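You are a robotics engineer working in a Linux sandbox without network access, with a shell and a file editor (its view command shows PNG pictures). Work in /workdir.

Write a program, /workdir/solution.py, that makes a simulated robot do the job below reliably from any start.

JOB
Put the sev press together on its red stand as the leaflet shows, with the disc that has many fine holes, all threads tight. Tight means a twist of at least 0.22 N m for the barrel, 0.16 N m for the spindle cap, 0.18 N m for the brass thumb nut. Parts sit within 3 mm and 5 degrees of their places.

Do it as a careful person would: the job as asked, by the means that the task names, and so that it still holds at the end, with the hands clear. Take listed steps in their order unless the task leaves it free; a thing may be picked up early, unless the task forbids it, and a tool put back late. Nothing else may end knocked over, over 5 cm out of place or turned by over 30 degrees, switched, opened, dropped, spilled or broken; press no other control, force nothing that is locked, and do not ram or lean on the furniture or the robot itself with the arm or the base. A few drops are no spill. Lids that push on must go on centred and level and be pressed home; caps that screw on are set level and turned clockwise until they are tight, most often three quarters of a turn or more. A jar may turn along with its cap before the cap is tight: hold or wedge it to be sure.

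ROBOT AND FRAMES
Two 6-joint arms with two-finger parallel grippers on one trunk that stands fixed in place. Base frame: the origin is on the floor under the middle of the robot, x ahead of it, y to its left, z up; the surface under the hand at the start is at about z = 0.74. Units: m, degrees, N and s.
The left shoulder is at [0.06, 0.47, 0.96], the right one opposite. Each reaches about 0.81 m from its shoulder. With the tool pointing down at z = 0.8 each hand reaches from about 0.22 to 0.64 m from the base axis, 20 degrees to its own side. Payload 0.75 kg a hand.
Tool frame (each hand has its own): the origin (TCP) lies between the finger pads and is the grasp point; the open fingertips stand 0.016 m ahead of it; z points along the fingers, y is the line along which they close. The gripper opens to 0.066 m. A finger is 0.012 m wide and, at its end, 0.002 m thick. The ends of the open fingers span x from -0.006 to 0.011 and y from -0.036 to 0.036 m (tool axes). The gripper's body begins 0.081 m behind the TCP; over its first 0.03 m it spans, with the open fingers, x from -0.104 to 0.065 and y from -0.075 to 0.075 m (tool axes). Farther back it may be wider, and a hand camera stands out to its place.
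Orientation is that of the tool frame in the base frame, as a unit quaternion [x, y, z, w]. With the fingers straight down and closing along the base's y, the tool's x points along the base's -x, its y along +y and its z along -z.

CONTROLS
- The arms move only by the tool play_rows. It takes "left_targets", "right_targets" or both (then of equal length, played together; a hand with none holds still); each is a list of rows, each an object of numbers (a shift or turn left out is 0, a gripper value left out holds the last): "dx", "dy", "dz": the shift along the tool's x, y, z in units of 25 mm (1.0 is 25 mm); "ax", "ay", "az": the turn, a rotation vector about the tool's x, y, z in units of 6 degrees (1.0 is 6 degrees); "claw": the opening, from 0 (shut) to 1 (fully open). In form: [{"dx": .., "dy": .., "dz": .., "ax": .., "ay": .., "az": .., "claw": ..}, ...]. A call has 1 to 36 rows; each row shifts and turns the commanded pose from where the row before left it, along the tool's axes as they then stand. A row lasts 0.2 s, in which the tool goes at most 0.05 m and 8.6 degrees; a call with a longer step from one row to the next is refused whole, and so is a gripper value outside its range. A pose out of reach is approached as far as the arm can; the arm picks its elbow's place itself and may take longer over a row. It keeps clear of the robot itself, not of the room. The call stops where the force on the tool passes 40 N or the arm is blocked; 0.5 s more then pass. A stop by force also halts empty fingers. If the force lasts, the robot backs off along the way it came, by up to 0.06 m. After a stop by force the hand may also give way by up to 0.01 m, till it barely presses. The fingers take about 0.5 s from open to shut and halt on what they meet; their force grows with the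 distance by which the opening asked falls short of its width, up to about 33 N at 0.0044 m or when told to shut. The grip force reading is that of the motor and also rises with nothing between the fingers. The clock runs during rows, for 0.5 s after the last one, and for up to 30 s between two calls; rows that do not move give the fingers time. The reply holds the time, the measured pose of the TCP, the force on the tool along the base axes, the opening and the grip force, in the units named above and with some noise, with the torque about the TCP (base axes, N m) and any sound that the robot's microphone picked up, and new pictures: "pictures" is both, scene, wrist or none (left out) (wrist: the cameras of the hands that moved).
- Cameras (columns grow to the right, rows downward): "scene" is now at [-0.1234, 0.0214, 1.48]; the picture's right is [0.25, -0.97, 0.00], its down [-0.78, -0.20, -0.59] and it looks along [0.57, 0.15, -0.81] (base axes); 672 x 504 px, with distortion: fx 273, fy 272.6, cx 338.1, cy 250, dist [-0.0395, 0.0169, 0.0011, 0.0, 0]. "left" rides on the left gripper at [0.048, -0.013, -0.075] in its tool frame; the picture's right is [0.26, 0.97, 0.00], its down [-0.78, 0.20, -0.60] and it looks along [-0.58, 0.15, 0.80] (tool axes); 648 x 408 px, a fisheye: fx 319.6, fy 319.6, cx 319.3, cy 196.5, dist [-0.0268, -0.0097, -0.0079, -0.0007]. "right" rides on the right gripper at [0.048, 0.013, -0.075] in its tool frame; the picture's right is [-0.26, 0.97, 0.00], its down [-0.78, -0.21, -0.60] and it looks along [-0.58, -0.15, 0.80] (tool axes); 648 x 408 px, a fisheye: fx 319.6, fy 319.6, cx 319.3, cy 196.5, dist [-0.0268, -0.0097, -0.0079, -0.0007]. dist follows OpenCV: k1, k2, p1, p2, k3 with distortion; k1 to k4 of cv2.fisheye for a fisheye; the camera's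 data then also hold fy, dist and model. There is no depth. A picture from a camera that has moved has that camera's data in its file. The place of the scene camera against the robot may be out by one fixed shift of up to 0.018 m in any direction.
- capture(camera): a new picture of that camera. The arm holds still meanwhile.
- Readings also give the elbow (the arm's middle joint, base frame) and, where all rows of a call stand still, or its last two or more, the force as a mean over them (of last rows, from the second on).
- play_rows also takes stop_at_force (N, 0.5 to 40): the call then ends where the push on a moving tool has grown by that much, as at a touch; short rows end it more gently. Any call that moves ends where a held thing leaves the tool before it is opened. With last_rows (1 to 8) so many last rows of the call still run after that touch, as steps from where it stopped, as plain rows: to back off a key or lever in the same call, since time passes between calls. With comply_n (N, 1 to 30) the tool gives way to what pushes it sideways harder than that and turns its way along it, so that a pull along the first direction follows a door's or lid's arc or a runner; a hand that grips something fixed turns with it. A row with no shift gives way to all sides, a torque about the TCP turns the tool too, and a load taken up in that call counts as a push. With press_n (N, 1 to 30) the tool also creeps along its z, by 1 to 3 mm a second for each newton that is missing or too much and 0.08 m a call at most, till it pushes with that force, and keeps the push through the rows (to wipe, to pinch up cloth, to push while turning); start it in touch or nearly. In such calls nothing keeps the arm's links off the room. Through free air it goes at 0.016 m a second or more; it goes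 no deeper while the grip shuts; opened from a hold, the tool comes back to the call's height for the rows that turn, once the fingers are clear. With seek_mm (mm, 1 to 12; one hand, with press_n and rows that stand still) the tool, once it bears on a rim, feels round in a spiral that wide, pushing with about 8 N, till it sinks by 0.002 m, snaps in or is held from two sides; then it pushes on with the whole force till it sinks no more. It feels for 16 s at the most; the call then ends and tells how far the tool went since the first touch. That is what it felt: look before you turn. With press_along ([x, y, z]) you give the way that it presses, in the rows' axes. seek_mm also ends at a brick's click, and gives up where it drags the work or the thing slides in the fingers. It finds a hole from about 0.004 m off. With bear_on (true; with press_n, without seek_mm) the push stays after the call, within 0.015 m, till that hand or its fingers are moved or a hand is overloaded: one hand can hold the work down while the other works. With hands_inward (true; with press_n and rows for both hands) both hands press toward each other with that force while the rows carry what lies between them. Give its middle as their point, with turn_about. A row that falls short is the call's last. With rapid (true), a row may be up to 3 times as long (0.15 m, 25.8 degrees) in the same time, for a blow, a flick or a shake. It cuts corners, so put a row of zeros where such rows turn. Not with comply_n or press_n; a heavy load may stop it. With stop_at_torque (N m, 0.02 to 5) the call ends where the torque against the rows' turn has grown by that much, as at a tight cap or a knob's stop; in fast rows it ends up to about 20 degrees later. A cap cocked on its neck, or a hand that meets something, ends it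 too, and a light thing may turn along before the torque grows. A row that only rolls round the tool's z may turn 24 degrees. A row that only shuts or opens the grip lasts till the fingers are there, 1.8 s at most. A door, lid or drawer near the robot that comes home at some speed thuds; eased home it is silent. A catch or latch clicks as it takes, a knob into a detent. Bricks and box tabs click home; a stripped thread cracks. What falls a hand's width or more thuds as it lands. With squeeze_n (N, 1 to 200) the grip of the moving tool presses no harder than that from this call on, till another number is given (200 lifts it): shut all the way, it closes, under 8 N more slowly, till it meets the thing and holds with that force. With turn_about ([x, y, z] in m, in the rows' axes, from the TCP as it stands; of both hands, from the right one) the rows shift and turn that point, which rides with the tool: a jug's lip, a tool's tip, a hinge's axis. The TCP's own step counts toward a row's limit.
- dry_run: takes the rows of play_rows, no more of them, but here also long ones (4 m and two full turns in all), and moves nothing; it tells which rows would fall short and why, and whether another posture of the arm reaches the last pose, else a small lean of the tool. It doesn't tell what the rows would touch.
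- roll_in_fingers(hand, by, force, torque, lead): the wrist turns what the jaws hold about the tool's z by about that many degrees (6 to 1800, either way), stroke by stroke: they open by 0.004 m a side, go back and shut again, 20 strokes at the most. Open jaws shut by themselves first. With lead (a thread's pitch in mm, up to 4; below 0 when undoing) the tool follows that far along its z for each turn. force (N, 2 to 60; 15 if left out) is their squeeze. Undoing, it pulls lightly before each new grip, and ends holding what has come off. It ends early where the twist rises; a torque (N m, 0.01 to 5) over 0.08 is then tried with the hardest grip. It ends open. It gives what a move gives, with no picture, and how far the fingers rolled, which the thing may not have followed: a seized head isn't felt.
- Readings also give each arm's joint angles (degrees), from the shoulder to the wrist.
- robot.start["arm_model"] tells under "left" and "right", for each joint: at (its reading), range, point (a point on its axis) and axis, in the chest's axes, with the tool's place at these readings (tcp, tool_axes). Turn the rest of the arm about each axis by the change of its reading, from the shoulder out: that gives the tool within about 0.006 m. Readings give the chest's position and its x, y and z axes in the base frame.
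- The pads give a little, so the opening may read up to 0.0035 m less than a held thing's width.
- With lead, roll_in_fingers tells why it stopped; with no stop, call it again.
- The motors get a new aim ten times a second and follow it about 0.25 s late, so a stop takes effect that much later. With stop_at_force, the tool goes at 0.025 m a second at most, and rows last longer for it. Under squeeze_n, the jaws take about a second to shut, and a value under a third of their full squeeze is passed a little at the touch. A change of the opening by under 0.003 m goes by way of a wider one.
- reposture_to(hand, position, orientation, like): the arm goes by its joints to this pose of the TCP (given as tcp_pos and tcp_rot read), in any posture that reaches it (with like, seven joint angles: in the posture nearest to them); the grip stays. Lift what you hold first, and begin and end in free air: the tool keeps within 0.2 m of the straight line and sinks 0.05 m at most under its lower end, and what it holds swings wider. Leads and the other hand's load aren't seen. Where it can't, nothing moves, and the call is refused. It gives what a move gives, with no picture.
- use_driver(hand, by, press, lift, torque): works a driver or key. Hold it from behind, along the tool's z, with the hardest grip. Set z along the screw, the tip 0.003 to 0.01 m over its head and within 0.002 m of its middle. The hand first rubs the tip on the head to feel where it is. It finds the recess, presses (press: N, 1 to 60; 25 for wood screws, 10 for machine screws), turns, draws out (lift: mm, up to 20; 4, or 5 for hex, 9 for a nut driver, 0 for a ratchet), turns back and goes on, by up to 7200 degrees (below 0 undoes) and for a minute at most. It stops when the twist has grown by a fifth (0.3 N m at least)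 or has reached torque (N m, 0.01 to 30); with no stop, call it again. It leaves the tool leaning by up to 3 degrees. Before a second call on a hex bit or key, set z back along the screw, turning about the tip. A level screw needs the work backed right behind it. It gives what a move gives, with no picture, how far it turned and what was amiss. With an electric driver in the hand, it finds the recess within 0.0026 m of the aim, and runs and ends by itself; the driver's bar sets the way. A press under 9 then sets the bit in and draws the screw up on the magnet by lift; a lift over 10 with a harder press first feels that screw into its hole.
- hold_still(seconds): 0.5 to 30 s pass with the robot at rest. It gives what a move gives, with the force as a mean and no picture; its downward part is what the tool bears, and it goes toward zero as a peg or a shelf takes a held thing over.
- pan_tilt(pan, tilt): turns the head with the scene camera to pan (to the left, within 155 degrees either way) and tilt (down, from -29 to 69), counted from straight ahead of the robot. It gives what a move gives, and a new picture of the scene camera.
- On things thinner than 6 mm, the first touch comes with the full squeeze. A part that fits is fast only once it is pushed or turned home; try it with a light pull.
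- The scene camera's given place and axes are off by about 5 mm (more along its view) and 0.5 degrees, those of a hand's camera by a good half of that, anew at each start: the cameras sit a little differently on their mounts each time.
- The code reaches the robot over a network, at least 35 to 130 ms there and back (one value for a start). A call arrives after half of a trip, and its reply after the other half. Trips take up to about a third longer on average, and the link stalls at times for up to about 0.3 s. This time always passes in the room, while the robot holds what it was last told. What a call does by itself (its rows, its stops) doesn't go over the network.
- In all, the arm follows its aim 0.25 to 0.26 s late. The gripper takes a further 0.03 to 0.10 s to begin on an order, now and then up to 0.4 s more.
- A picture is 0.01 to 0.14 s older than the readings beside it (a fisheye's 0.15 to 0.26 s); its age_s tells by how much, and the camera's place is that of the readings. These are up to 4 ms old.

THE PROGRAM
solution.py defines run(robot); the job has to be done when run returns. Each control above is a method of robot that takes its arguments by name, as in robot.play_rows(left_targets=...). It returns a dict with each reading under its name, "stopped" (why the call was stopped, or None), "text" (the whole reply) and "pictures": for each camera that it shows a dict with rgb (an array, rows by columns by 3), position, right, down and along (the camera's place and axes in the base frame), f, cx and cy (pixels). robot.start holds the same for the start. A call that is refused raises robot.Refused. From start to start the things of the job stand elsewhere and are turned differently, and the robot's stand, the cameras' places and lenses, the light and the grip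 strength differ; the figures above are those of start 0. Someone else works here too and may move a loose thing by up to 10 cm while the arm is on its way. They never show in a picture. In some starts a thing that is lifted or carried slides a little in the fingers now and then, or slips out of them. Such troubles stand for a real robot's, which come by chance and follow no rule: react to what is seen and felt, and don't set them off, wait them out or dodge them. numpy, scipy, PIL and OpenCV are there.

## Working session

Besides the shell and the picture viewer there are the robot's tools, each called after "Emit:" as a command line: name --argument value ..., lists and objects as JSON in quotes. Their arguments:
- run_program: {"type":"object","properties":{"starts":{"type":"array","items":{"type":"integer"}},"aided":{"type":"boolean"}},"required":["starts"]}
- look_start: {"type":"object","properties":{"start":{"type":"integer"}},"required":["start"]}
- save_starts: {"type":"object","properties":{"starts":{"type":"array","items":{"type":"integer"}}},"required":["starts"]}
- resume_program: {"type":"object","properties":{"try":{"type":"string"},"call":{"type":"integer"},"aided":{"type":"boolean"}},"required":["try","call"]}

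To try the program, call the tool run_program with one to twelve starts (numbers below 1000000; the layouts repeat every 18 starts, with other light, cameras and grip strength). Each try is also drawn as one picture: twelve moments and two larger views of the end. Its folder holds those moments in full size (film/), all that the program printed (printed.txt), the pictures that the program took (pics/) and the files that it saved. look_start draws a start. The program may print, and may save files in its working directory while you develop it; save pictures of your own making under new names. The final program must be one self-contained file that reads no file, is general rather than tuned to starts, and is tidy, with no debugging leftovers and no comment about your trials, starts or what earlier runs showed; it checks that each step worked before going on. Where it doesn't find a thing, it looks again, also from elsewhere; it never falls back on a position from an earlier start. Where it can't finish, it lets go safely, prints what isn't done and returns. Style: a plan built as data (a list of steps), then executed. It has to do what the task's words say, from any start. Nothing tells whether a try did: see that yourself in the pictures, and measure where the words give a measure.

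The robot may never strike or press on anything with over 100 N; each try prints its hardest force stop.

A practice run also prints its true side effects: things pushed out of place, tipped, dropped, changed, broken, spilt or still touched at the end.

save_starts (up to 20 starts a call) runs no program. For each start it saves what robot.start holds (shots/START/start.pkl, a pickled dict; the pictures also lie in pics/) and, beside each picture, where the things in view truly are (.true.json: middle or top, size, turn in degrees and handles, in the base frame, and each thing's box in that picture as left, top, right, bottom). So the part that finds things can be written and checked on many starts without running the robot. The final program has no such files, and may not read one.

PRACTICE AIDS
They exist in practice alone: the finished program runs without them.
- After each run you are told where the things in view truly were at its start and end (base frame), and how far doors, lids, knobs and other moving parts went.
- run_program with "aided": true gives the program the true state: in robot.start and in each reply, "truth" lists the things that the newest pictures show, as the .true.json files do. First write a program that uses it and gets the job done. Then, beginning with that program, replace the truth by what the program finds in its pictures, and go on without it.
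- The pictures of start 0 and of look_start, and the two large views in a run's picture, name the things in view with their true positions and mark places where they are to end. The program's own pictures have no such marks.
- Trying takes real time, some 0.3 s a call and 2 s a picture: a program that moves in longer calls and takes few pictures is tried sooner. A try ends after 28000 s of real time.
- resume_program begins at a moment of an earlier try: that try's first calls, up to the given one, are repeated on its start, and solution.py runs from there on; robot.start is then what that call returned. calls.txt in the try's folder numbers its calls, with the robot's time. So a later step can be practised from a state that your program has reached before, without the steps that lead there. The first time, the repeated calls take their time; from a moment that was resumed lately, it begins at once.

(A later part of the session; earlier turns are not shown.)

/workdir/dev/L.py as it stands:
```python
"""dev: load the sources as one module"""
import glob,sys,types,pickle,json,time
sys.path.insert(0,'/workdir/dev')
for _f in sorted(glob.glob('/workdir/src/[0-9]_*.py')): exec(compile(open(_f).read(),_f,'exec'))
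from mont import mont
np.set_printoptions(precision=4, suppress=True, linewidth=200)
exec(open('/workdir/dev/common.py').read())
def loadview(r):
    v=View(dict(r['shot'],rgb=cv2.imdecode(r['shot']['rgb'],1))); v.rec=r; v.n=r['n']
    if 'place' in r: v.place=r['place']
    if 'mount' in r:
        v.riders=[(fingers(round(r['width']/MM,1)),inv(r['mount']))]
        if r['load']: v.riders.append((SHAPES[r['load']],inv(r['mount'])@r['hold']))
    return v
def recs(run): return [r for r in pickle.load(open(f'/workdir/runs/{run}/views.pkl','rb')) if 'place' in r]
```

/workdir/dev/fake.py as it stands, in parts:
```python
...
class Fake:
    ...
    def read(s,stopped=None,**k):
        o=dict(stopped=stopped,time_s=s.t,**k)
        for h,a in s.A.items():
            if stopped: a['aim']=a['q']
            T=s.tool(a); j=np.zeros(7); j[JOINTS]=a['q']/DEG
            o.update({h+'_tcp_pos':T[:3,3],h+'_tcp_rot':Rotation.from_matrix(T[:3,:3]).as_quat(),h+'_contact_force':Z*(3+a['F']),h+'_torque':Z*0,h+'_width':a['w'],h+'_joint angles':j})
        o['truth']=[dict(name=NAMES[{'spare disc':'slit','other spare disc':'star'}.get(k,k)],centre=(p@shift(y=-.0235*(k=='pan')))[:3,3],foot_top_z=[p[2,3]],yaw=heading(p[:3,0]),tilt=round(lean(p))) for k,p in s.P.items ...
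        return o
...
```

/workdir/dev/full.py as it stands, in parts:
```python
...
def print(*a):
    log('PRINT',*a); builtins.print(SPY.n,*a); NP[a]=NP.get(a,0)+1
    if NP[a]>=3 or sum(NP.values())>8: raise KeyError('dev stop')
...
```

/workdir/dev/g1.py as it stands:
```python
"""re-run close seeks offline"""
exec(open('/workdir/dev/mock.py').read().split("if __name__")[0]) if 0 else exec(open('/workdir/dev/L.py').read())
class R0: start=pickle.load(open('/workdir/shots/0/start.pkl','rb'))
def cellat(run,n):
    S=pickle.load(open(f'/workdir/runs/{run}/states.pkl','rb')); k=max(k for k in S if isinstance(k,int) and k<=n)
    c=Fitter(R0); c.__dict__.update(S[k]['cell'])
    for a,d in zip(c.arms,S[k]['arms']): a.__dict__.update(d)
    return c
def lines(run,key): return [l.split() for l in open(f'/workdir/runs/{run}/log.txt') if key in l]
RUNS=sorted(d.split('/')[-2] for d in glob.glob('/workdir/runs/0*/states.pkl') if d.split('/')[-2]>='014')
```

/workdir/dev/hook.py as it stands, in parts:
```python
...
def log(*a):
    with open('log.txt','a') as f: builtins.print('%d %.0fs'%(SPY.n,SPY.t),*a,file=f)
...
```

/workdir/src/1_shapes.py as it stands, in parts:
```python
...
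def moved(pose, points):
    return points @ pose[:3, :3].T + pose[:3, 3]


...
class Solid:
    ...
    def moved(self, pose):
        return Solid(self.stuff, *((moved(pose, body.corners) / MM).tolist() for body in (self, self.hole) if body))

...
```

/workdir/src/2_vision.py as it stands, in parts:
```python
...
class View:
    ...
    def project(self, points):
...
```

```bash
cd /workdir; awk '$1>=255' runs/016_start41/log.txt | grep -v "^[0-9]* [0-9]*s   stopped" | sed 's/ 740.0 / /; s/ l0.0)/)/g; s/\.0 / /g; s/False //' | cut -c1-150 | head -150
```

```text
255 491s advance left 5.5 [0.8 -0.5 5.5 | -0.2 -0.2 0.0] P 13.8 (2 1 78 y-54 t1)
256 494s twist 60/0 (-0.5 -0.5 77 y-160.9 l0.2) P 11.6 Tz 0.07 true (1 0 78 y-114 t1) (427 194 y-90.0)
257 497s twist 60/60 (0.9 3 77.2 y139.2 l0.5) P 11.5 Tz 0.08 true (2 2 78 y-175 t2) (427 194 y-90.0)
258 500s twist 60/120 (2.6 1.5 75.3 y79.5 l1.2) P 6 Tz 0.04 true (1 0 77 y123 t1) (427 194 y-90.0)
259 504s twist 60/180 (1.2 -1.1 74.1 y19.5 l0.2) P 4.7 Tz 0.07 true (1 0 77 y62 t0) (427 194 y-90.0)
260 507s twist 54/240 (-0.3 -2.1 73.6 y-34.2 l0.3) P 3.6 Tz 0.06 true (0 0 77 y7 t0) (427 194 y-90.0)
264 517s press 1 0.68/165 [-0.1 -0.1 0 | 0 -0 -0.1] true (427 194 y-90.0)
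271 527s twist 60/293 (0.2 -0.7 75.6 y-161.1 l0.2) P 14.7 Tz 0.1 true (1 0 76 y-53 t1) (427 194 y-90.0)
272 530s twist 60/353 (0.1 1 75.6 y139.3 l0.3) P 15.1 Tz 0.1 true (1 1 76 y-113 t2) (427 194 y-90.0)
273 533s twist 60/413 (2.1 1.4 75.3 y79.3 l0.7) P 6.7 Tz 0.06 true (2 1 76 y-173 t2) (427 194 y-90.0)
274 536s twist 60/473 (-0.4 0.5 73.6 y19.7 l0.3) P 6.2 Tz 0.13 true (1 0 75 y127 t0) (427 194 y-90.0)
275 539s twist 54/532 (-0.2 0.4 73.4 y-34.2 l0.2) P 5.6 Tz 0.04 true (1 0 75 y73 t0) (427 194 y-90.0)
279 549s press 1 0.70/165 [-0.1 0.2 0 | 0 -0 -0.1] true (427 194 y-90.0)
287 560s twist 59/586 (0.7 -0.3 74.4 y-160.4 l0.4) P 16.6 Tz 0.09 true (1 1 75 y14 t0) (427 194 y-90.0)
288 563s twist 60/646 (-0.2 -0.2 73.8 y139.8 l0.1) P 15.6 Tz 0.08 true (0 1 74 y-46 t1) (427 193 y-90.0)
289 566s twist 60/706 (1.6 1.6 74 y79.9 l0.4) P 17 Tz 0.04 true (1 1 74 y-105 t2) (427 193 y-90.0)
290 569s twist 60/766 (-0.1 1.4 72.4 y19.7 l0.7) P 8.4 Tz 0.09 true (0 0 74 y-165 t0) (427 193 y-90.0)
291 572s twist 54/826 (0.5 0.9 72.2 y-33.9 l0.5) P 10.2 Tz 0.07 true (0 0 74 y141 t0) (427 193 y-90.0)
295 582s press 1 0.73/169 [0.1 -0.1 0 | -0 -0 -0.0] true (427 193 y-90.0)
302 592s twist 59/879 (0.9 -0.4 72.6 y-160.2 l0.2) P 14.4 Tz 0.12 true (0 0 73 y82 t0) (427 193 y-90.0)
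303 595s twist 60/939 (-0.2 -0.6 72.2 y139.9 l0.1) P 15.3 Tz 0.03 true (0 1 73 y22 t0) (427 193 y-90.0)
304 598s twist 60/999 (0.2 -0.3 72 y80.3 l0.2) P 12.8 Tz 0.03 true (1 1 72 y-38 t1) (427 193 y-90.0)
305 600s twist 31/1058 True (0.4 -0.3 71.6 y49.1 l0.6) P -1.1 Tz -0.03 true (0 0 72 y-67 t0) (427 193 y-90.0)
306 601s twist 3/1089 True (-0.9 -0.7 71.6 y46.3 l0.2) P -1.3 Tz -0.08 true (-0 0 72 y-66 t0) (427 194 y-93.0)
313 613s press 2 0.68/264 [0.2 0.4 0 | 0 -0 -3.0] true (427 194 y-93.0)
313 613s MEASURE barrel 0.65/94 (0.6 -0.3 71 y46.2) true (-0 0 72 y-66 t0) 
313 613s MARK barrel
317 626s seek piston 2 1 0.68/32 (225.2 -20.4 3.4 y92.3) true (225.4 -21.2 4 y3 t0)
317 626s PICK left piston tilt (-20, 0) eff 0.22 open 28 (392.3 -30.7 743.2 y-1.0)
319 631s confirm piston 0.64 [0.5 0.1 0 | -0 0 0.8]
321 633s confirm piston 0.63 [0.3 0.2 0.2 | -0 0 -0.9]
329 640s advance left 2.1 [-0.5 -0.8 2.4 | -0.1 -0.5 0.4] P 4 
334 644s inhand piston [0.2 -0 -0 | 0 -0 -0.6] 0.67 (223.7 -20.3 31.6 y92.6 l0.3) true (224.4 -21.3 32 y3 t0) w 0.0125
336 649s inhand piston [0.3 -0.1 -0.1 | -0 0 0.3] 0.52 (-2.6 -0.2 182.2 y119.8 l0.1) true (-2 -0.1 182 y31 t0) w 0.0125
336 649s press 1 0.75/69 [-0.8 0.7 0 | -0 0 0.1] true (427 194 y-93.0)
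338 651s inhand piston [0 0 -0.1 | -0 0 0.1] 0.67 (1.3 0.1 170.1 y119.8 l0.3) true (1.1 -0.9 170 y31 t0) w 0.0125
338 651s press 1 0.75/75 [-0.1 -0.1 0 | -0 -0 -0.0] true (427 194 y-93.0)
353 663s advance left 52.7 [-0.3 0.6 52.7 | -0 0.2 -0.1] P 6.3 (0.1 -1 124 y31 t0)
360 676s press 2 0.76/483 [0.2 -0 0 | -0 0 0.1] true (427 194 y-93.0)
360 676s MEASURE piston 0.83/10 (0.4 -0.6 71.9 y120.1) true (1.1 -0.9 72 y31 t0) 
360 676s MARK piston
365 693s seek cap 2 1 0.72/53 (390.7 27.7 0.1 y94.3) true (391.2 25.5 0 y-58 t0)
365 693s PICK right cap tilt (-20, 0) eff 0.25 open 66 (430.9 -198 739.9 y1.1)
367 703s PRINT Trouble: the cap is no longer where it was; trying again.
374 721s press 2 0.68/439 [0.2 -0.2 0 | 0 -0 -0.1] true (427 194 y-93.0)
379 741s seek cap 2 1 0.14/-35 (420.7 -22.7 32.7 y-164.7 l110.0) true (419.6 -20.1 0 y-58 t0)
379 741s seek cap 2 9 0.82/56 (418.9 -16.9 0.2 y94.7) true (419.6 -20.1 0 y-58 t0)
383 755s seek cap 2 1 0.74/56 (419.6 -16.7 0.3 y92.5) true (419.6 -20.1 0 y-58 t0)
383 755s PICK right cap tilt (-10, 0) eff 0.05 open 66 (384.7 -224.6 y-0.8)
385 763s confirm cap 0.76 [-0.2 -0.2 -0.1 | -0 -0 1.5]
387 766s confirm cap 0.65 [0.1 0.1 1.2 | -0 0 0.1]
393 771s advance left 0.8 [-0.7 -1.4 0.6 | -0.1 0 -0.3] P 6.2 
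399 776s inhand cap [0.1 0.3 -0.2 | 0 -0 0.4] 0.54 (421.6 -18.6 27.4 y93.8 l0.6) true (420.7 -22 26 y-58 t0) w 0.0579
399 776s LAY right cap (360 15 743.4 y29.2)
401 781s inhand cap [0.2 0.1 -0.1 | 0 -0 0.6] 0.52 (182.5 -56.4 30.3 y122.1 l0.6) true (181.3 -58.6 28 y-29 t0) w 0.0579
406 785s advance left 2.2 [1.3 1.4 2.2 | 0.5 -0.4 -0.0] P 7.9 (180.2 -55.6 4 y-28 t0)
414 807s seek cap 2 1 0.69/48 (179.2 -55 3.4 y92.0) true (180.2 -55.6 4 y-28 t0)
414 807s PICK left cap tilt (0, 0) eff 0.12 open 66 (360.1 17.6 743.2 y-1.2)
416 814s confirm cap 0.76 [0.8 0.1 -0 | 0 -0 -1.4]
418 816s confirm cap 0.68 [-0.1 0.4 0.3 | 0 -0 -3.3]
424 822s advance left 3.1 [1.7 -1.4 3.1 | -0.2 -0.5 0.1] P 4.5 
429 826s inhand cap [0.2 -0.2 -0.2 | -0.1 0 -0.1] 0.56 (176.7 -56 27.7 y87.3 l0.8) true (178.2 -56.8 28 y-28 t1) w 0.0579
432 838s inhand cap [0.2 -0.2 -0.5 | -0 0 0.2] 0.59 (-1.9 -1.5 182.3 y-77.2 l0.9) true (-3 -0.2 181 y168 t1) w 0.0579
432 838s press 1 0.63/146 [0.6 -0.4 0 | 0 0 0.0] true (427 194 y-93.0)
434 842s inhand cap [0.2 -0 -0.2 | -0 0 0.7] 0.59 (2.1 1.8 171.6 y-78.4 l0.6) true (1.9 2.1 170 y167 t1) w 0.0579
434 842s press 1 0.69/141 [0.1 -0.2 -0 | 0 0 -0.0] true (427 194 y-93.0)
443 852s advance left 7.6 [0.2 -0.6 7.6 | -0 -0.4 0.1] P 13.3 (0.9 1.1 155 y169 t0)
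444 855s twist 60/0 (0.7 0.6 155.1 y-137.3 l0.2) P 14.5 Tz 0.08 true (0.9 2 154 y109 t0) (427 194 y-93.0)
445 859s twist 60/60 (1.5 1.9 154.4 y162.9 l0.5) P 11.5 Tz 0.04 true (2.8 3.2 154 y50 t1) (427 194 y-93.0)
446 862s twist 60/120 (0.9 0.1 152.6 y103 l0.9) P 2.7 Tz 0.06 true (0.9 1.1 154 y-5 t0) (427 194 y-93.0)
447 866s twist 60/180 (0.1 -1.3 152.1 y43.3 l0.1) P 4.5 Tz 0.1 true (-0 0 153 y-65 t0) (427 194 y-93.0)
448 868s twist 56/239 (-0.7 -0.9 151.8 y-12.4 l0.2) P 6.1 Tz 0 true (-0.1 1 153 y-121 t0) (427 194 y-93.0)
452 878s press 1 0.80/141 [-0 0 0 | 0 0 -0.0] true (427 194 y-93.0)
457 886s twist 60/295 (0.6 -0.8 151.5 y-137.6 l0.2) P 16.3 Tz -0.01 true (-0 0 153 y-178 t0) (427 194 y-93.0)
458 890s twist 60/355 (0.4 -0.2 151.4 y162.3 l0.1) P 13.1 Tz 0 true (0.9 2 152 y122 t1) (427 194 y-93.0)
459 893s twist 60/415 (0.4 -0.3 150.9 y102.6 l0.2) P 15.4 Tz 0.13 true (1.9 1.1 152 y62 t1) (427 194 y-93.0)
460 898s twist 60/475 (-0.6 -0.5 150 y42.5 l0.5) P 8.3 Tz 0.16 true (0.9 1.1 152 y2 t0) (427 194 y-93.0)
461 901s twist 55/535 (0.2 1.5 150.1 y-12.3 l0.5) P 7.5 Tz 0.03 true (1.9 2.1 151 y-53 t1) (427 194 y-93.0)
465 911s press 1 0.78/138 [-0.1 -0.1 0 | -0 -0 -0.0] true (427 194 y-93.0)
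473 921s twist 60/590 (1.7 0.7 149.8 y-137.3 l0.6) P 21 Tz 0.09 true (1.9 1.1 151 y-111 t1) (427 194 y-93.0)
474 925s twist 60/649 (1.3 1.8 149.7 y162.6 l0.3) P 14.1 Tz 0 true (1.8 4.1 150 y-171 t1) (427 194 y-93.0)
475 929s twist 60/709 (1.2 0.1 149.3 y102.8 l0.3) P 11.3 Tz 0.08 true (2.9 2.2 150 y129 t1) (427 194 y-93.0)
476 932s twist 60/769 (-0.1 0.2 148.2 y42.6 l0.3) P -6.9 Tz 0.09 true (0.9 1.1 150 y69 t0) (427 194 y-93.0)
477 936s twist 55/829 (-0.5 0.7 147.2 y-12.2 l1.0) P 6 Tz 0.06 true (0.9 1.1 150 y15 t0) (427 194 y-93.0)
481 946s press 1 0.84/138 [0.2 0.1 0 | -0 0 -0.0] true (427 194 y-93.0)
488 956s twist 59/884 (0.1 -0.3 148.2 y-136.9 l0.5) P 16.5 Tz 0.1 true (0.9 1.1 149 y-44 t0) (427 194 y-93.0)
489 959s twist 60/943 (0.6 -0.1 148.1 y163.3 l0.1) P 13.6 Tz 0.03 true (-0.1 2 149 y-103 t0) (427 193 y-93.0)
490 962s twist 60/1003 (0.5 0 147.6 y103.2 l0.1) P 14.2 Tz 0.13 true (0.9 1.1 149 y-163 t0) (427 193 y-93.0)
491 965s twist 32/1063 True (-0.1 -0.5 147.1 y70.8 l0.6) P 0.5 Tz -0.09 true (1 0.1 149 y166 t0) (428 194 y-94.0)
492 966s twist 2/1095 True (-0.8 -0.8 147.1 y68.5 l0.4) P -1.5 Tz -0.08 true (1 0.1 149 y167 t0) (428 194 y-97.0)
499 978s press 2 0.64/252 [0.5 0.5 0 | 0 -0 -3.8] true (428 194 y-97.0)
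499 978s MEASURE cap 0.76/163 (0.7 -0.1 148.9 y70.4) true (0.1 -1 149 y167 t0) 
499 978s MARK cap
503 990s SQUARE (0 -0 148 y72.4) (0.1 -1 149 y167 t0)
508 1008s seek handle 2 1 0.83/91 (300.8 -27.9 3.1 y111.4) true (300.8 -29.6 4 y-69 t0)
508 1008s PICK right handle tilt (-10, 0) eff 0.09 open 33 (362.1 -101.8 742.9 y14.3)
510 1017s confirm handle 0.77 [-0.2 -0.4 1.3 | -0 0 0.3]
512 1019s confirm handle 0.70 [1.1 0.1 0.2 | -0 -0 -0.1]
518 1024s advance left 2.1 [-0.2 0.4 2.1 | 0.5 -0.7 -0.2] P 4.4 
522 1028s inhand handle [0.7 -0.6 -0.2 | -0 -0 -0.0] 0.67 (302.4 -27.5 33.1 y111.4 l0.2) true (301.8 -29.4 32 y-69 t0) w 0.0187
522 1028s LAY right handle (360 30 743.4 y74.3)
524 1032s inhand handle [0.1 -0.2 0.1 | 0 -0 0.2] 0.67 (171.2 -47.6 31.3 y171.2 l0.5) true (171.2 -48.5 30 y-9 t1) w 0.0187
529 1036s advance left 1.2 [0.1 0.7 1.2 | 0.5 -0.3 0.0] P 6.8 (170.1 -47.6 4 y-9 t0)
537 1057s seek handle 2 1 0.53/18 (168.7 -52.4 10.2 y172.1 l94.6) true (170.1 -47.6 4 y-9 t0)
537 1057s PICK left handle tilt (-10, 0) eff 0.10 open 22 (354 32.3 750 y75.1 l94.5)
539 1067s PRINT Trouble: the handle is no longer where it was; trying again.
545 1081s press 2 0.62/524 [-0.4 -0.2 0 | 0 -0 -0.1] true (428 194 y-97.0)
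549 1094s SQUARE (0 -0 148 y84.4) (0.1 -1 149 y167 t0)
553 1106s seek handle 2 1 0.64/37 (169 -46.4 2.9 y171.7) true (170.1 -47.6 4 y-9 t0)
553 1106s PICK left handle tilt (0, 0) eff 0.06 open 33 (359.1 31.2 742.7 y74.5)
555 1112s confirm handle 0.76 [0.5 -0.5 -1.6 | 0 -0 -0.2]
557 1114s confirm handle 0.65 [-0.1 -0.3 -0.5 | 0 -0 0.1]
562 1118s advance left 2.4 [1 -0 2.4 | -0.2 -0.2 0.1] P 5.3 
568 1124s inhand handle [0.5 1.5 -0 | 0 0 -0.2] 0.59 (167.6 -44.4 26.3 y171.7 l0.7) true (167.8 -45.9 29 y-9 t1) w 0.0188
570 1130s inhand handle [-0.9 0 -0.1 | 0 -0 0.1] 0.48 (-2.2 -0.2 254.9 y-95.4 l1.0) true (-1.9 -1.2 256 y84 t1) w 0.0188
570 1130s press 1 0.77/110 [-0.1 -0.2 0 | -0 0 0.0] true (428 194 y-97.0)
572 1133s inhand handle [0 0.1 0 | -0 -0 -0.1] 0.42 (0.5 0.2 239 y-95.4 l0.2) true (1.1 -0.9 241 y84 t1) w 0.0188
572 1133s press 1 0.80/112 [-0 0.2 0 | -0 0 0.1] true (428 194 y-97.0)
588 1146s advance left -1.7 [1.1 -0.2 -1.7 | -0.5 0.2 -0.1] P 10.1 (1 0.1 215 y84 t0)
595 1159s press 2 0.74/191 [0.1 -0.4 0 | -0 0 0.0] true (428 194 y-97.0)
595 1159s MEASURE handle 0.77/197 (0.1 -0.1 214.6 y-96.0) true (0.1 -1 216 y84 t0) 
595 1159s MARK handle
599 1171s seek nut 2 1 0.79/17 (13.5 -108.2 0.2 y101.7) true (15.4 -108.9 0 y49 t0)
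599 1171s PICK left nut tilt (0, 0) eff 0.16 open 40 (317.2 192.5 y4.6)
599 1171s PRINT Trouble: the left arm has no clear way; trying again.
605 1190s press 2 0.65/546 [0.1 -0.1 0 | 0 0 -0.1] true (428 194 y-97.0)
609 1206s seek nut 2 1 0.78/15 (13.2 -108.5 0.1 y101.4) true (15.4 -108.9 0 y49 t0)
609 1206s PICK left nut tilt (0, 0) eff 0.16 open 40 (317 192.9 739.9 y4.3)
609 1206s PRINT Trouble: the left arm has no clear way; trying again.
615 1223s press 2 0.64/547 [-0.4 0.2 0 | 0 -0 -0.0] true (428 194 y-97.0)
619 1240s seek nut 2 1 0.75/13 (13.5 -107.6 0.2 y101.5) true (15.4 -108.9 0 y49 t0)
619 1240s PICK left nut tilt (0, 0) eff 0.16 open 40 (317.5 192.8 y4.3)
619 1240s PRINT Trouble: the left arm has no clear way; trying again.
619 1240s FINAL pan(-0.5 -0.7 8 y1 t0) ring(1.1 -0.9 66 y-0 t0) disc(-0 -0 70 y-36 t0) barrel(1.1 -0.9 72 y-67 t0) piston(1.1 -0.9 72 y31 t0) cap(1.1 
619 1240s CPU {'travel': 3, 'calibrate': 15, 'put_down': 0, 'review': 10, 'seek': 64, 'survey': 40, 'close_views': 3, 'find_press': 35, 'way_in': 4, '
619 1240s Traceback (most recent call last):
  File "solution.py", line 1732, in carry_out
    step.mount(self, step)
    ~~~~~~~~~~^^^^^^^^^^^^
  File "solution.py", line 1638, in screw_on
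    self.touch_down(step, self.bring_over(step, lambda hold: self.stroke(step, hold)), step.entry - 1)
                          ~~~~~~~~~~~~~~~^^^^^^^^^^^^^^^^^^^^^^^^^^^^^^^^^^^^^^^^^^^^
  File "solution.py", line 1897, in g
    try: r=f(s,*a,**k)
           ~^^^^^^^^^^
  File "solution.py", line 1544, in bring_over
    arm = self.fetch(step.part, lambda hold: choose(hold)[0])
  File "solution.py", line 1419, in fetch
    self.pick(grip)
    ~~~~~~~~~^^^^^^
```

View /workdir/runs/016_start41/film.png

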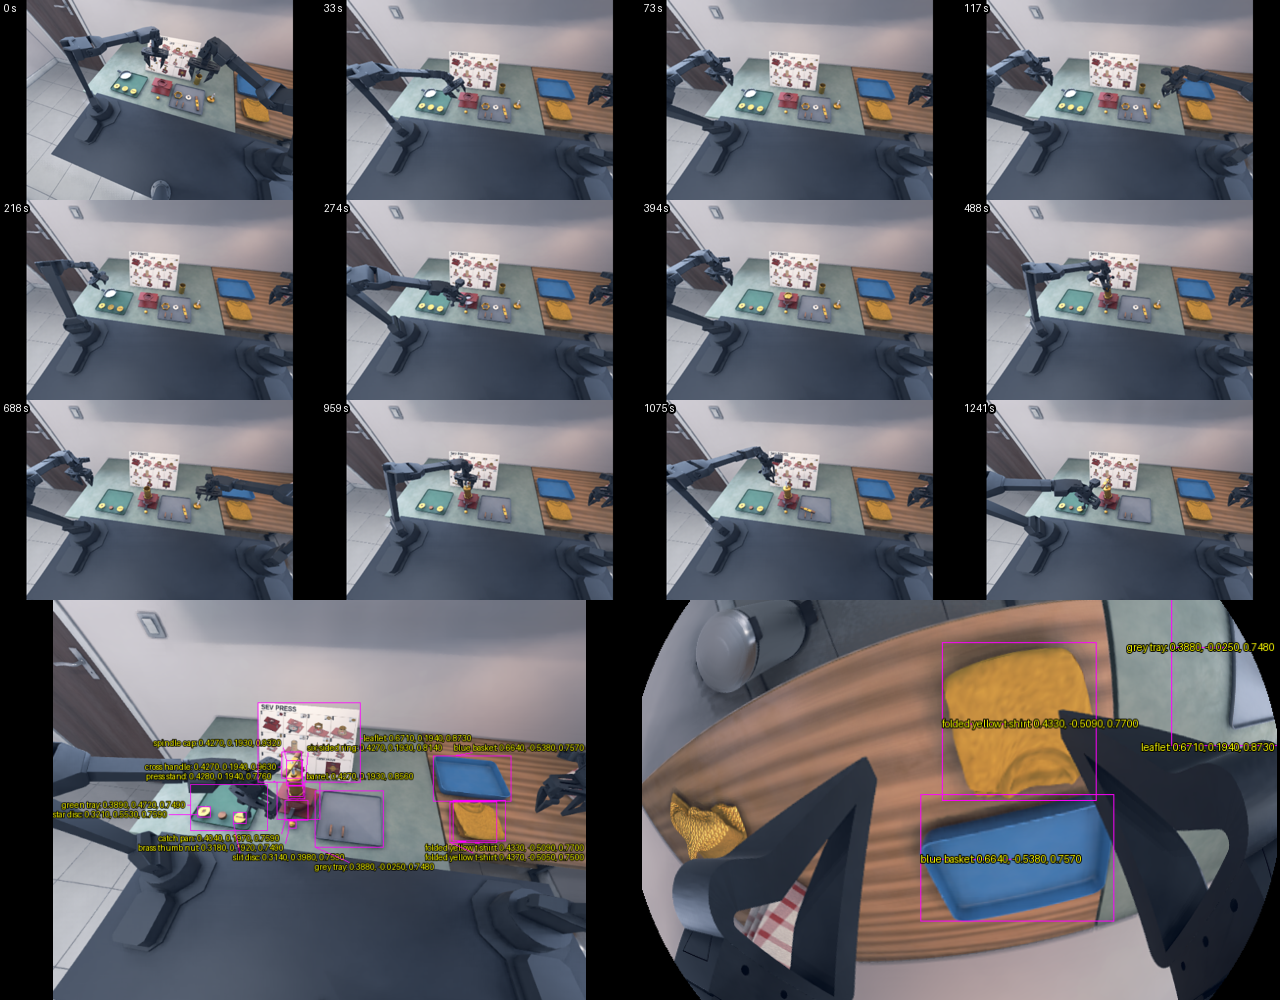

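```bash
cd /workdir && cat > dev/lg.sh <<'EOF'
#!/bin/bash
# lg.sh run lo hi [width]
awk -v a=$2 -v b=$3 '$1+0>=a && $1+0<=b' /workdir/runs/$1/log.txt | sed 's/ 740.0 / /; s/ l0.0)/)/g; s/\.0\([] ]\)/\1/g; s/False //; s/^\([0-9]*\) [0-9]*s /\1 /; s/-0 /0 /g; s/ 0\./ ./g; s/-0\./-./g; s/stopped in row//' | cut -c1-${4:-140}
EOF
chmod +x dev/lg.sh; export OPENBLAS_NUM_THREADS=1; cat > /tmp/t.py <<'EOF'
exec(open('/workdir/dev/g1.py').read())
run='016_start41'; R=recs(run); c=cellat(run,503); ims=[]
for r in R:
    if 500<=r['n']<=503 or 546<=r['n']<=549 or r['n'] in (593,595,434,572):
        v=loadview(r); p=v.project(moved(c.places['stand'],.222*Z)); im=cv2.imdecode(r['shot']['rgb'],1)[...,::-1]
        ims.append(cv2.resize(cv2.getRectSubPix(im.copy(),(90,90),tuple(map(float,p.round()))),None,fx=5,fy=5,interpolation=cv2.INTER_CUBIC)[::-1,::-1]); print(r['n'])
cv2.imwrite('/tmp/s.png',np.vstack([np.hstack(ims[:4]),np.hstack(ims[4:8])]))
EOF
python3 /tmp/t.py
```

```text
434
501
503
547
549
572
593
595
```

View /tmp/s.png

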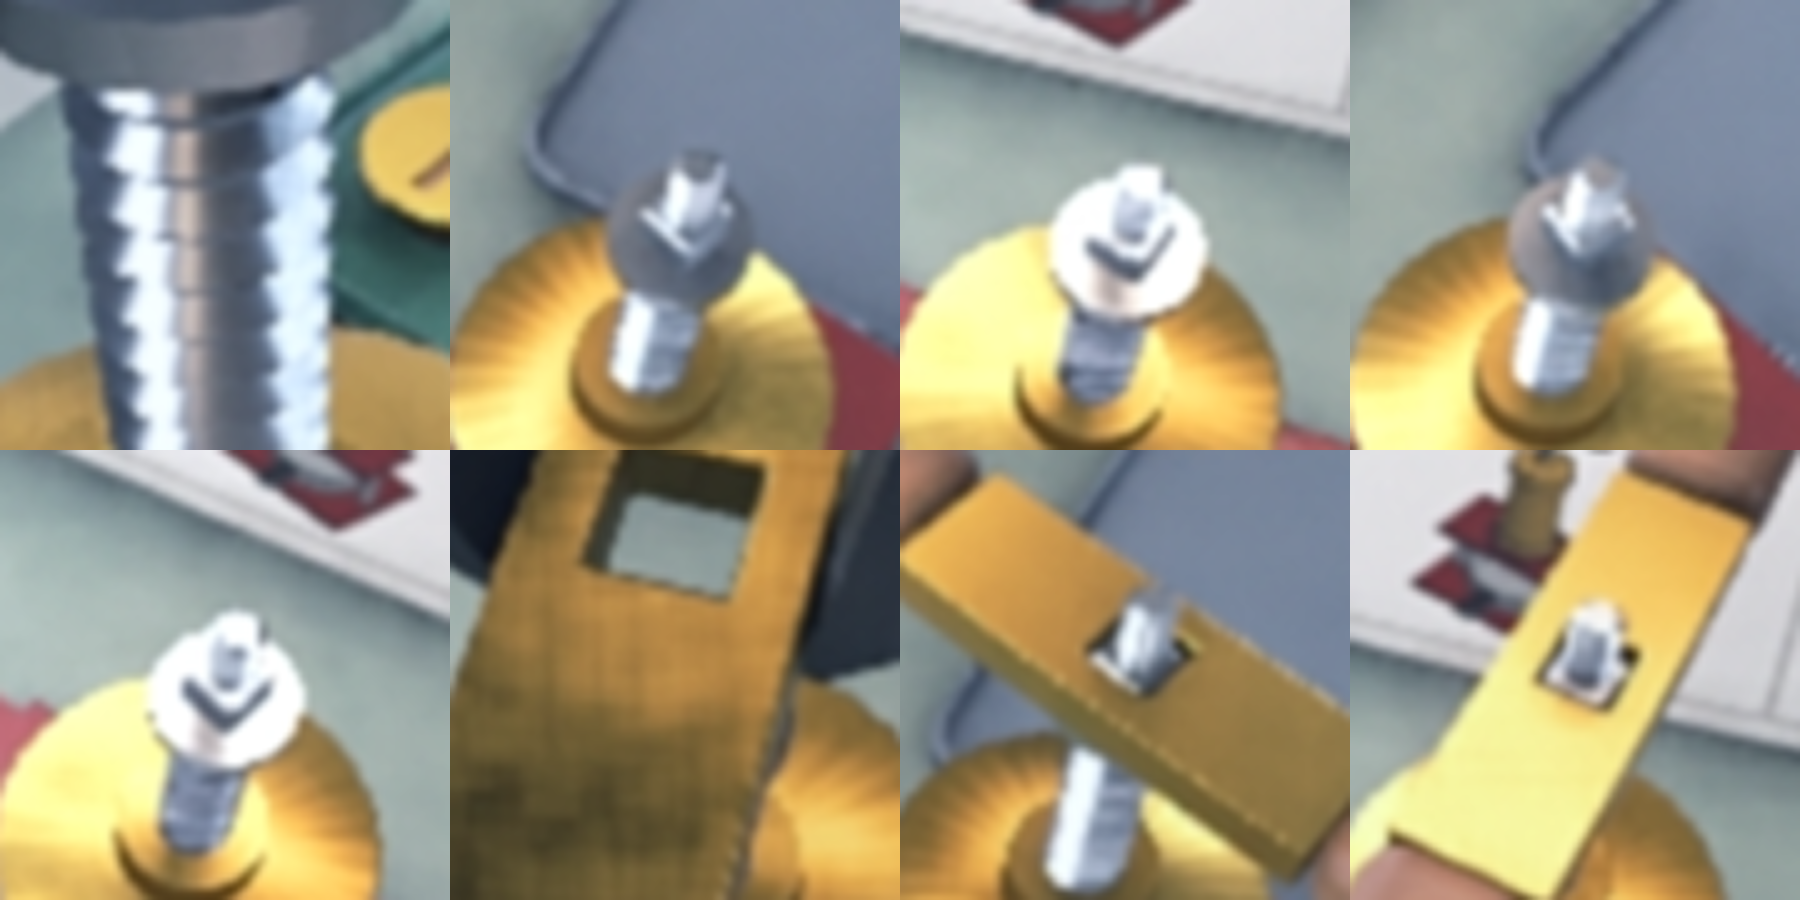

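```bash
cd /workdir && dev/lg.sh 016_start38 235 335 130 | grep -v "press 1"; echo; dev/lg.sh 016_start48 180 199; echo;  dev/lg.sh 016_start52 215 229
```

```text
237 advance left 7.5 [-.6 -1 7.5 | -.3 -.4 -.3] P 13.5 (1 0 78 y-49 t0)
238 twist 59/0 (0.1 .4 79.2 y120.3 l0.7) P 1 Tz .12 true (1 0 78 y-109 t0) (520 144 y-92.0)
239 twist 59/59 (-.1 1.6 78.9 y60.9 l0.5) P 16.1 Tz .17 true (1 1 78 y-168 t1) (520 144 y-92.0)
240 twist 16/119 (-1.2 1.6 78.2 y45 l0.3) P 14.1 Tz .08 true (1 0 78 y176 t0) (520 144 y-92.0)
245 twist 60/135 (0.7 2.5 77.1 y120.4 l1.3) P 5.6 Tz .08 true (1 1 77 y116 t0) (520 144 y-92.0)
246 twist 60/194 (0.2 2.3 76.1 y60.6 l0.4) P 16.8 Tz .09 true (1 1 77 y56 t0) (520 144 y-92.0)
247 twist 16/254 (0.1 2 76 y45.1 l0.3) P 14.2 Tz .06 true (1 1 77 y41 t0) (520 144 y-92.0)
254 twist 59/270 (1.2 2.5 76.2 y120.7 l1.5) P 4.8 Tz .1 true (1 1 77 y-19 t1) (520 144 y-92.0)
255 twist 59/329 (-.5 1.7 75.4 y61.2 l0.1) P 17.3 Tz .11 true (1 1 76 y-78 t0) (520 144 y-92.0)
256 twist 16/388 (-.7 1.8 75 y45.1 l0.3) P 10.8 Tz .11 true (1 1 76 y-94 t0) (520 144 y-92.0)
261 twist 60/404 (1 1.9 75 y120.5 l1.5) P 3.3 Tz .05 true (1 1 76 y-154 t0) (520 144 y-92.0)
262 twist 59/464 (-.2 1.7 74.3 y61.1 l0.3) P 17.6 Tz .09 true (1 1 75 y147 t0) (520 144 y-92.0)
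263 twist 16/523 (-.6 1.7 74.1 y45.3 l0.1) P 15.5 Tz .11 true (1 1 75 y131 t0) (520 144 y-92.0)
273 twist 59/539 (0.8 2.9 74.8 y120.7 l1.3) P 4.3 Tz .07 true (1 1 75 y72 t1) (520 144 y-92.0)
274 twist 60/598 (0.2 2.3 73.5 y61.1 l0.4) P 16.9 Tz .11 true (1 1 75 y12 t0) (520 144 y-92.0)
275 twist 16/658 (0.5 1.9 73.5 y44.9 l0.4) P 14.5 Tz .08 true (1 1 75 y-4 t0) (520 144 y-92.0)
281 twist 59/674 (1.9 4.8 73 y120.7 l2.3) P 7.4 Tz .09 true (0.9 2 74 y-64 t1) (520 144 y-92.0)
282 twist 60/734 (-.8 1.8 71.9 y61 l0.3) P 12.7 Tz .08 true (1 1 74 y-123 t0) (520 144 y-92.0)
283 twist 16/793 (-.1 1.4 71.6 y45 l0.2) P 12.6 Tz .07 true (1 1 74 y-139 t0) (520 144 y-92.0)
291 twist 59/809 (0.5 1.6 72.5 y120.7 l1.3) P 5 Tz .14 true (1 1 74 y161 t0) (520 144 y-92.0)
292 twist 59/869 (-.4 1 72.1 y61.2 l0.2) P 15.5 Tz .12 true (1 1 73 y102 t0) (520 144 y-92.0)
293 twist 16/928 (-.4 1.4 71.9 y45 l0.1) P 15.7 Tz .06 true (1 1 73 y86 t0) (520 144 y-92.0)
304 twist 60/944 (1.5 1.6 72.3 y120.3 l1.3) P 1.4 Tz .09 true (0 1 73 y26 t0) (520 143 y-92.0)
305 twist 60/1004 (0.5 .7 70 y60.6) P 14.6 Tz .11 true (0 1 73 y-33 t0) (520 143 y-92.0)
306 twist 15/1064 (0.6 .8 70 y45.3 l0.1) P 14.2 Tz .18 true (0 1 72 y-48 t0) (520 143 y-92.0)
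317   stopped:  11 (left hand): the torque grew by the amount asked; the commanded pose is now the measured one
317 twist 46/1079 True (2.9 8 66.5 y134.1 l2.6) P 1.3 Tz -.09 true (-1 0 72 y-60 t0) (520 143 y-92.0)
318   stopped:  11 (left hand): the held thing left the tool; the commanded pose is now the measured one
320 PRINT Trouble: the barrel slipped out of the fingers; trying again.
326 press 2 .37/611 [0.3 0 0 | 0 0 -.2] true (520 143 y-92.0)
334 PRINT Trouble: the fingers missed the barrel; trying again.

180 press 2 .69/380 [0.5 -.5 0 | 0 0 -.1] true (428 59 y-93.0)
180 MEASURE ring .68/211 (0.4 .6 66.1 y120.6) true (-.1 1 66 y-60 t0) 
180 MARK ring
184 seek disc 2 1 .85/40 (-222.3 -134.7 19.9 y95.0) true (-221.3 -134.8 18 y19 t0)
184 PICK left disc tilt (0, 0) eff .00 open 63 (302.8 287.6 759.6 y2.1)
186 confirm disc .92 [-.2 -.5 -1.2 | 0 0 2.9]
188 confirm disc .92 [-.4 -.1 .3 | 0 0 -3.3]
194 advance left 1.9 [1.4 -1 1.9 | -.4 .1 -.1] P 6.2 
198 inhand disc [0 .1 -.5 | 0 0 -.4] .96 (-221 -135.4 48.1 y95 l0.3) true (-221.2 -135.8 46 y19 t1) w .0478
198 PRINT Trouble: the disc sits badly in the fingers; trying again.
198 LAY left disc (525 360 743.9 y32.1)

216 confirm disc .91 [-.1 -.1 -.8 | 0 0 -1]
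218 confirm disc .89 [0.4 -.1 -.4 | 0 0 -.3]
224 advance left .9 [0.9 .2 .9 | -.1 -.3 .2] P 7.6 
228 inhand disc [-.4 -.5 -.4 | 0 0 .4] .90 (-184.9 -180.5 45.1 y117.9 l1.0) true (-183.9 -183.5 45 y47 t1) w .0477
228 PRINT Trouble: the disc sits badly in the fingers; trying again.
228 LAY left disc (360 465 747.6 y-1.5)
```

```bash
cd /workdir && dev/lg.sh 016_start49 110 135; dev/lg.sh 016_start48 110 120;  dev/lg.sh 016_start52 110 124; grep "cap" runs/016_start42/log.txt | grep "seek\|LAY\|adv" | cut -c1-130 | head -14; dev/lg.sh 016_start42 90 140
```

```text
111 press 2 .82/375 [0.2 -.4 0 | 0 0 .1] true (373 169 y17.0)
111 MEASURE pan .63/70 (0.7 .1 7.5 y0.2) true (0.5 -.8 8 y1 t0) 
111 MARK pan
115 seek ring 2 1 .64/65 (14 -181.7 3.5 y12.9) true (13.7 -180.9 4 y-107 t0)
115 PICK left ring tilt (-20, 0) eff .32 open 66 (445.9 -2.5 743.5 y29.5)
117 confirm ring .51 [0.1 .6 .3 | 0 0 .1]
119 PRINT Trouble: the ring is no longer where it was; trying again.
126 press 2 .79/552 [0 -.3 0 | 0 0 -.1] true (373 169 y17.0)
130 seek ring 2 1 .65/68 (14.3 -181.4 3.5 y13.0) true (13.7 -180.9 4 y-107 t0)
130 PICK left ring tilt (-20, 0) eff .32 open 66 (446 -2.5 743.4 y29.6)
132 confirm ring .52 [-.1 .4 .3 | 0 0 -0]
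134 PRINT Trouble: the ring is no longer where it was; trying again.
114 press 2 .80/489 [0 .4 0 | 0 0 -.2] true (428 59 y-93.0)
114 MEASURE pan .55/168 (1.3 .3 8.1 y1.3) true (0.8 .5 8 y1 t0) 
114 MARK pan
118 seek ring 2 1 .67/70 (-10.6 -142.4 -.5 y108.5) true (-10.6 -140.8 0 y-72 t0)
118 PICK left ring tilt (-10, 0) eff .06 open 66 (285.7 76.2 739.2 y15.8)
120 PRINT Trouble: the ring is no longer where it was; trying again.
111 seek ring 2 1 .87/71 (149.3 270.2 0 y179.6) true (146.8 271.8 0 y-60 t0)
111 PICK right ring tilt (30, 0) eff 1.01 open 66 (535.6 -39.1 739.9 y60.3)
115 confirm ring .76 [1.3 2 -1.2 | 0 0 .8]
117 confirm ring .78 [-.1 -.2 .2 | 0 0 .3]
123 advance left 4.3 [-.8 .2 4.5 | 0 -.4 .1] P 8.1 
123 PRINT Trouble: the fingers met something before they were round the ring; trying again.
59 145s seek cap 11 36 0.85/78 (326.8 272.6 0.7 y106.2 l0.0) true (325.3 271.3 0.0 y-117.0 t0)
389 740s seek cap 2 1 0.80/69 (317.7 280.6 0.5 y107.5 l0.0) true (320.5 276.9 0.0 y-116.0 t0)
405 759s LAY right cap (315.0 75.0 740.0 y49.4 l0.0)
420 792s seek cap 2 1 0.45/9 (163.1 -101.4 0.5 y112.0 l0.0) true (160.3 -114.1 -3.0 y-59.0 t13)
420 792s seek cap 2 9 0.45/9 (163.1 -101.4 0.5 y112.0 l0.0) true (160.3 -114.1 -3.0 y-59.0 t13)
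444 849s seek cap 11 36 0.81/60 (164.9 -104.7 5.8 y118.6 l12.6) true (160.3 -114.1 -3.0 y-59.0 t13)
448 862s seek cap 2 1 0.48/15 (167.5 -103.6 1.1 y118.8 l0.0) true (160.3 -114.1 -3.0 y-59.0 t13)
448 862s seek cap 2 9 0.43/6 (162.1 -101.5 0.5 y115.0 l0.0) true (160.3 -114.1 -3.0 y-59.0 t13)
452 877s seek cap 2 1 0.52/19 (164.3 -104.2 6.0 y126.7 l7.2) true (160.3 -114.1 -3.0 y-59.0 t13)
452 877s seek cap 2 9 0.41/2 (169.2 -105.5 0.8 y123.4 l0.0) true (160.3 -114.1 -3.0 y-59.0 t13)
476 934s seek cap 11 36 0.81/60 (165.1 -104.6 5.8 y118.1 l12.5) true (160.3 -114.1 -3.0 y-59.0 t13)
480 947s seek cap 2 1 0.48/14 (168.3 -104.0 0.4 y114.2 l0.0) true (160.3 -114.1 -3.0 y-59.0 t13)
480 947s seek cap 2 9 0.47/12 (168.2 -104.2 0.8 y112.9 l0.0) true (160.3 -114.1 -3.0 y-59.0 t13)
490 977s seek cap 2 1 0.44/8 (163.7 -101.7 1.2 y118.7 l0.0) true (160.3 -114.1 -3.0 y-59.0 t13)
90 inhand pan [0 .4 .1 | 0 0 -.4] .66 (-.2 -86.2 19.7 y0.3 l0.3) true (0 -85.2 17 y1 t1) w .0173
90 press 1 .73/121 [0.4 -.4 0 | 0 0 -0] true (484 169 y-117.0)
92 inhand pan [0 0 .1 | 0 0 -0] .72 (-.5 -59.9 19.1 y0.3 l0.1) true (-1.1 -58.8 17 y1 t1) w .0173
92 press 1 .83/101 [0.1 .1 0 | 0 0 -0] true (484 169 y-117.0)
94 inhand pan [0 .2 -.1 | 0 0 -.1] .53 (-2 -31.5 18.2 y-.1 l0.2) true (-1.8 -30.2 16 y0 t1) w .0173
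94 press 1 .63/113 [-.1 0 0 | 0 0 -0] true (484 169 y-117.0)
96 inhand pan [0.4 -.4 .6 | 0 .7 .2] .66 (0.4 -5.1 18.4 y-.2 l0.9) true (-.7 -3.8 17 y0 t1) w .0173
96 press 1 .61/164 [-.7 -.2 0 | 0 0 .2] true (484 169 y-117.0)
110 press 2 .87/498 [-.1 .9 0 | 0 0 0] true (484 169 y-117.0)
110 MEASURE pan .71/161 (-.3 1.5 6.7 y0.5) true (-.2 1.1 8 y1 t0) 
110 PRINT The pan doesn't sit right; trying again.
116 press 2 .84/424 [-.2 .3 0 | 0 0 0] true (484 169 y-117.0)
120 press 2 .86/445 [0 -.3 0 | 0 0 -.1] true (484 169 y-117.0)
120 MEASURE pan .72/147 (-.7 1.4 7.1 y0.9) true (-.2 1.1 8 y1 t0) 
120 PICK left pan tilt (0, 0) eff .00 open 32 (487.1 171.9 747 y-115.6)
128 advance left 1.1 [0.9 0 1.1 | .1 .2 .1] P 4.7 
```

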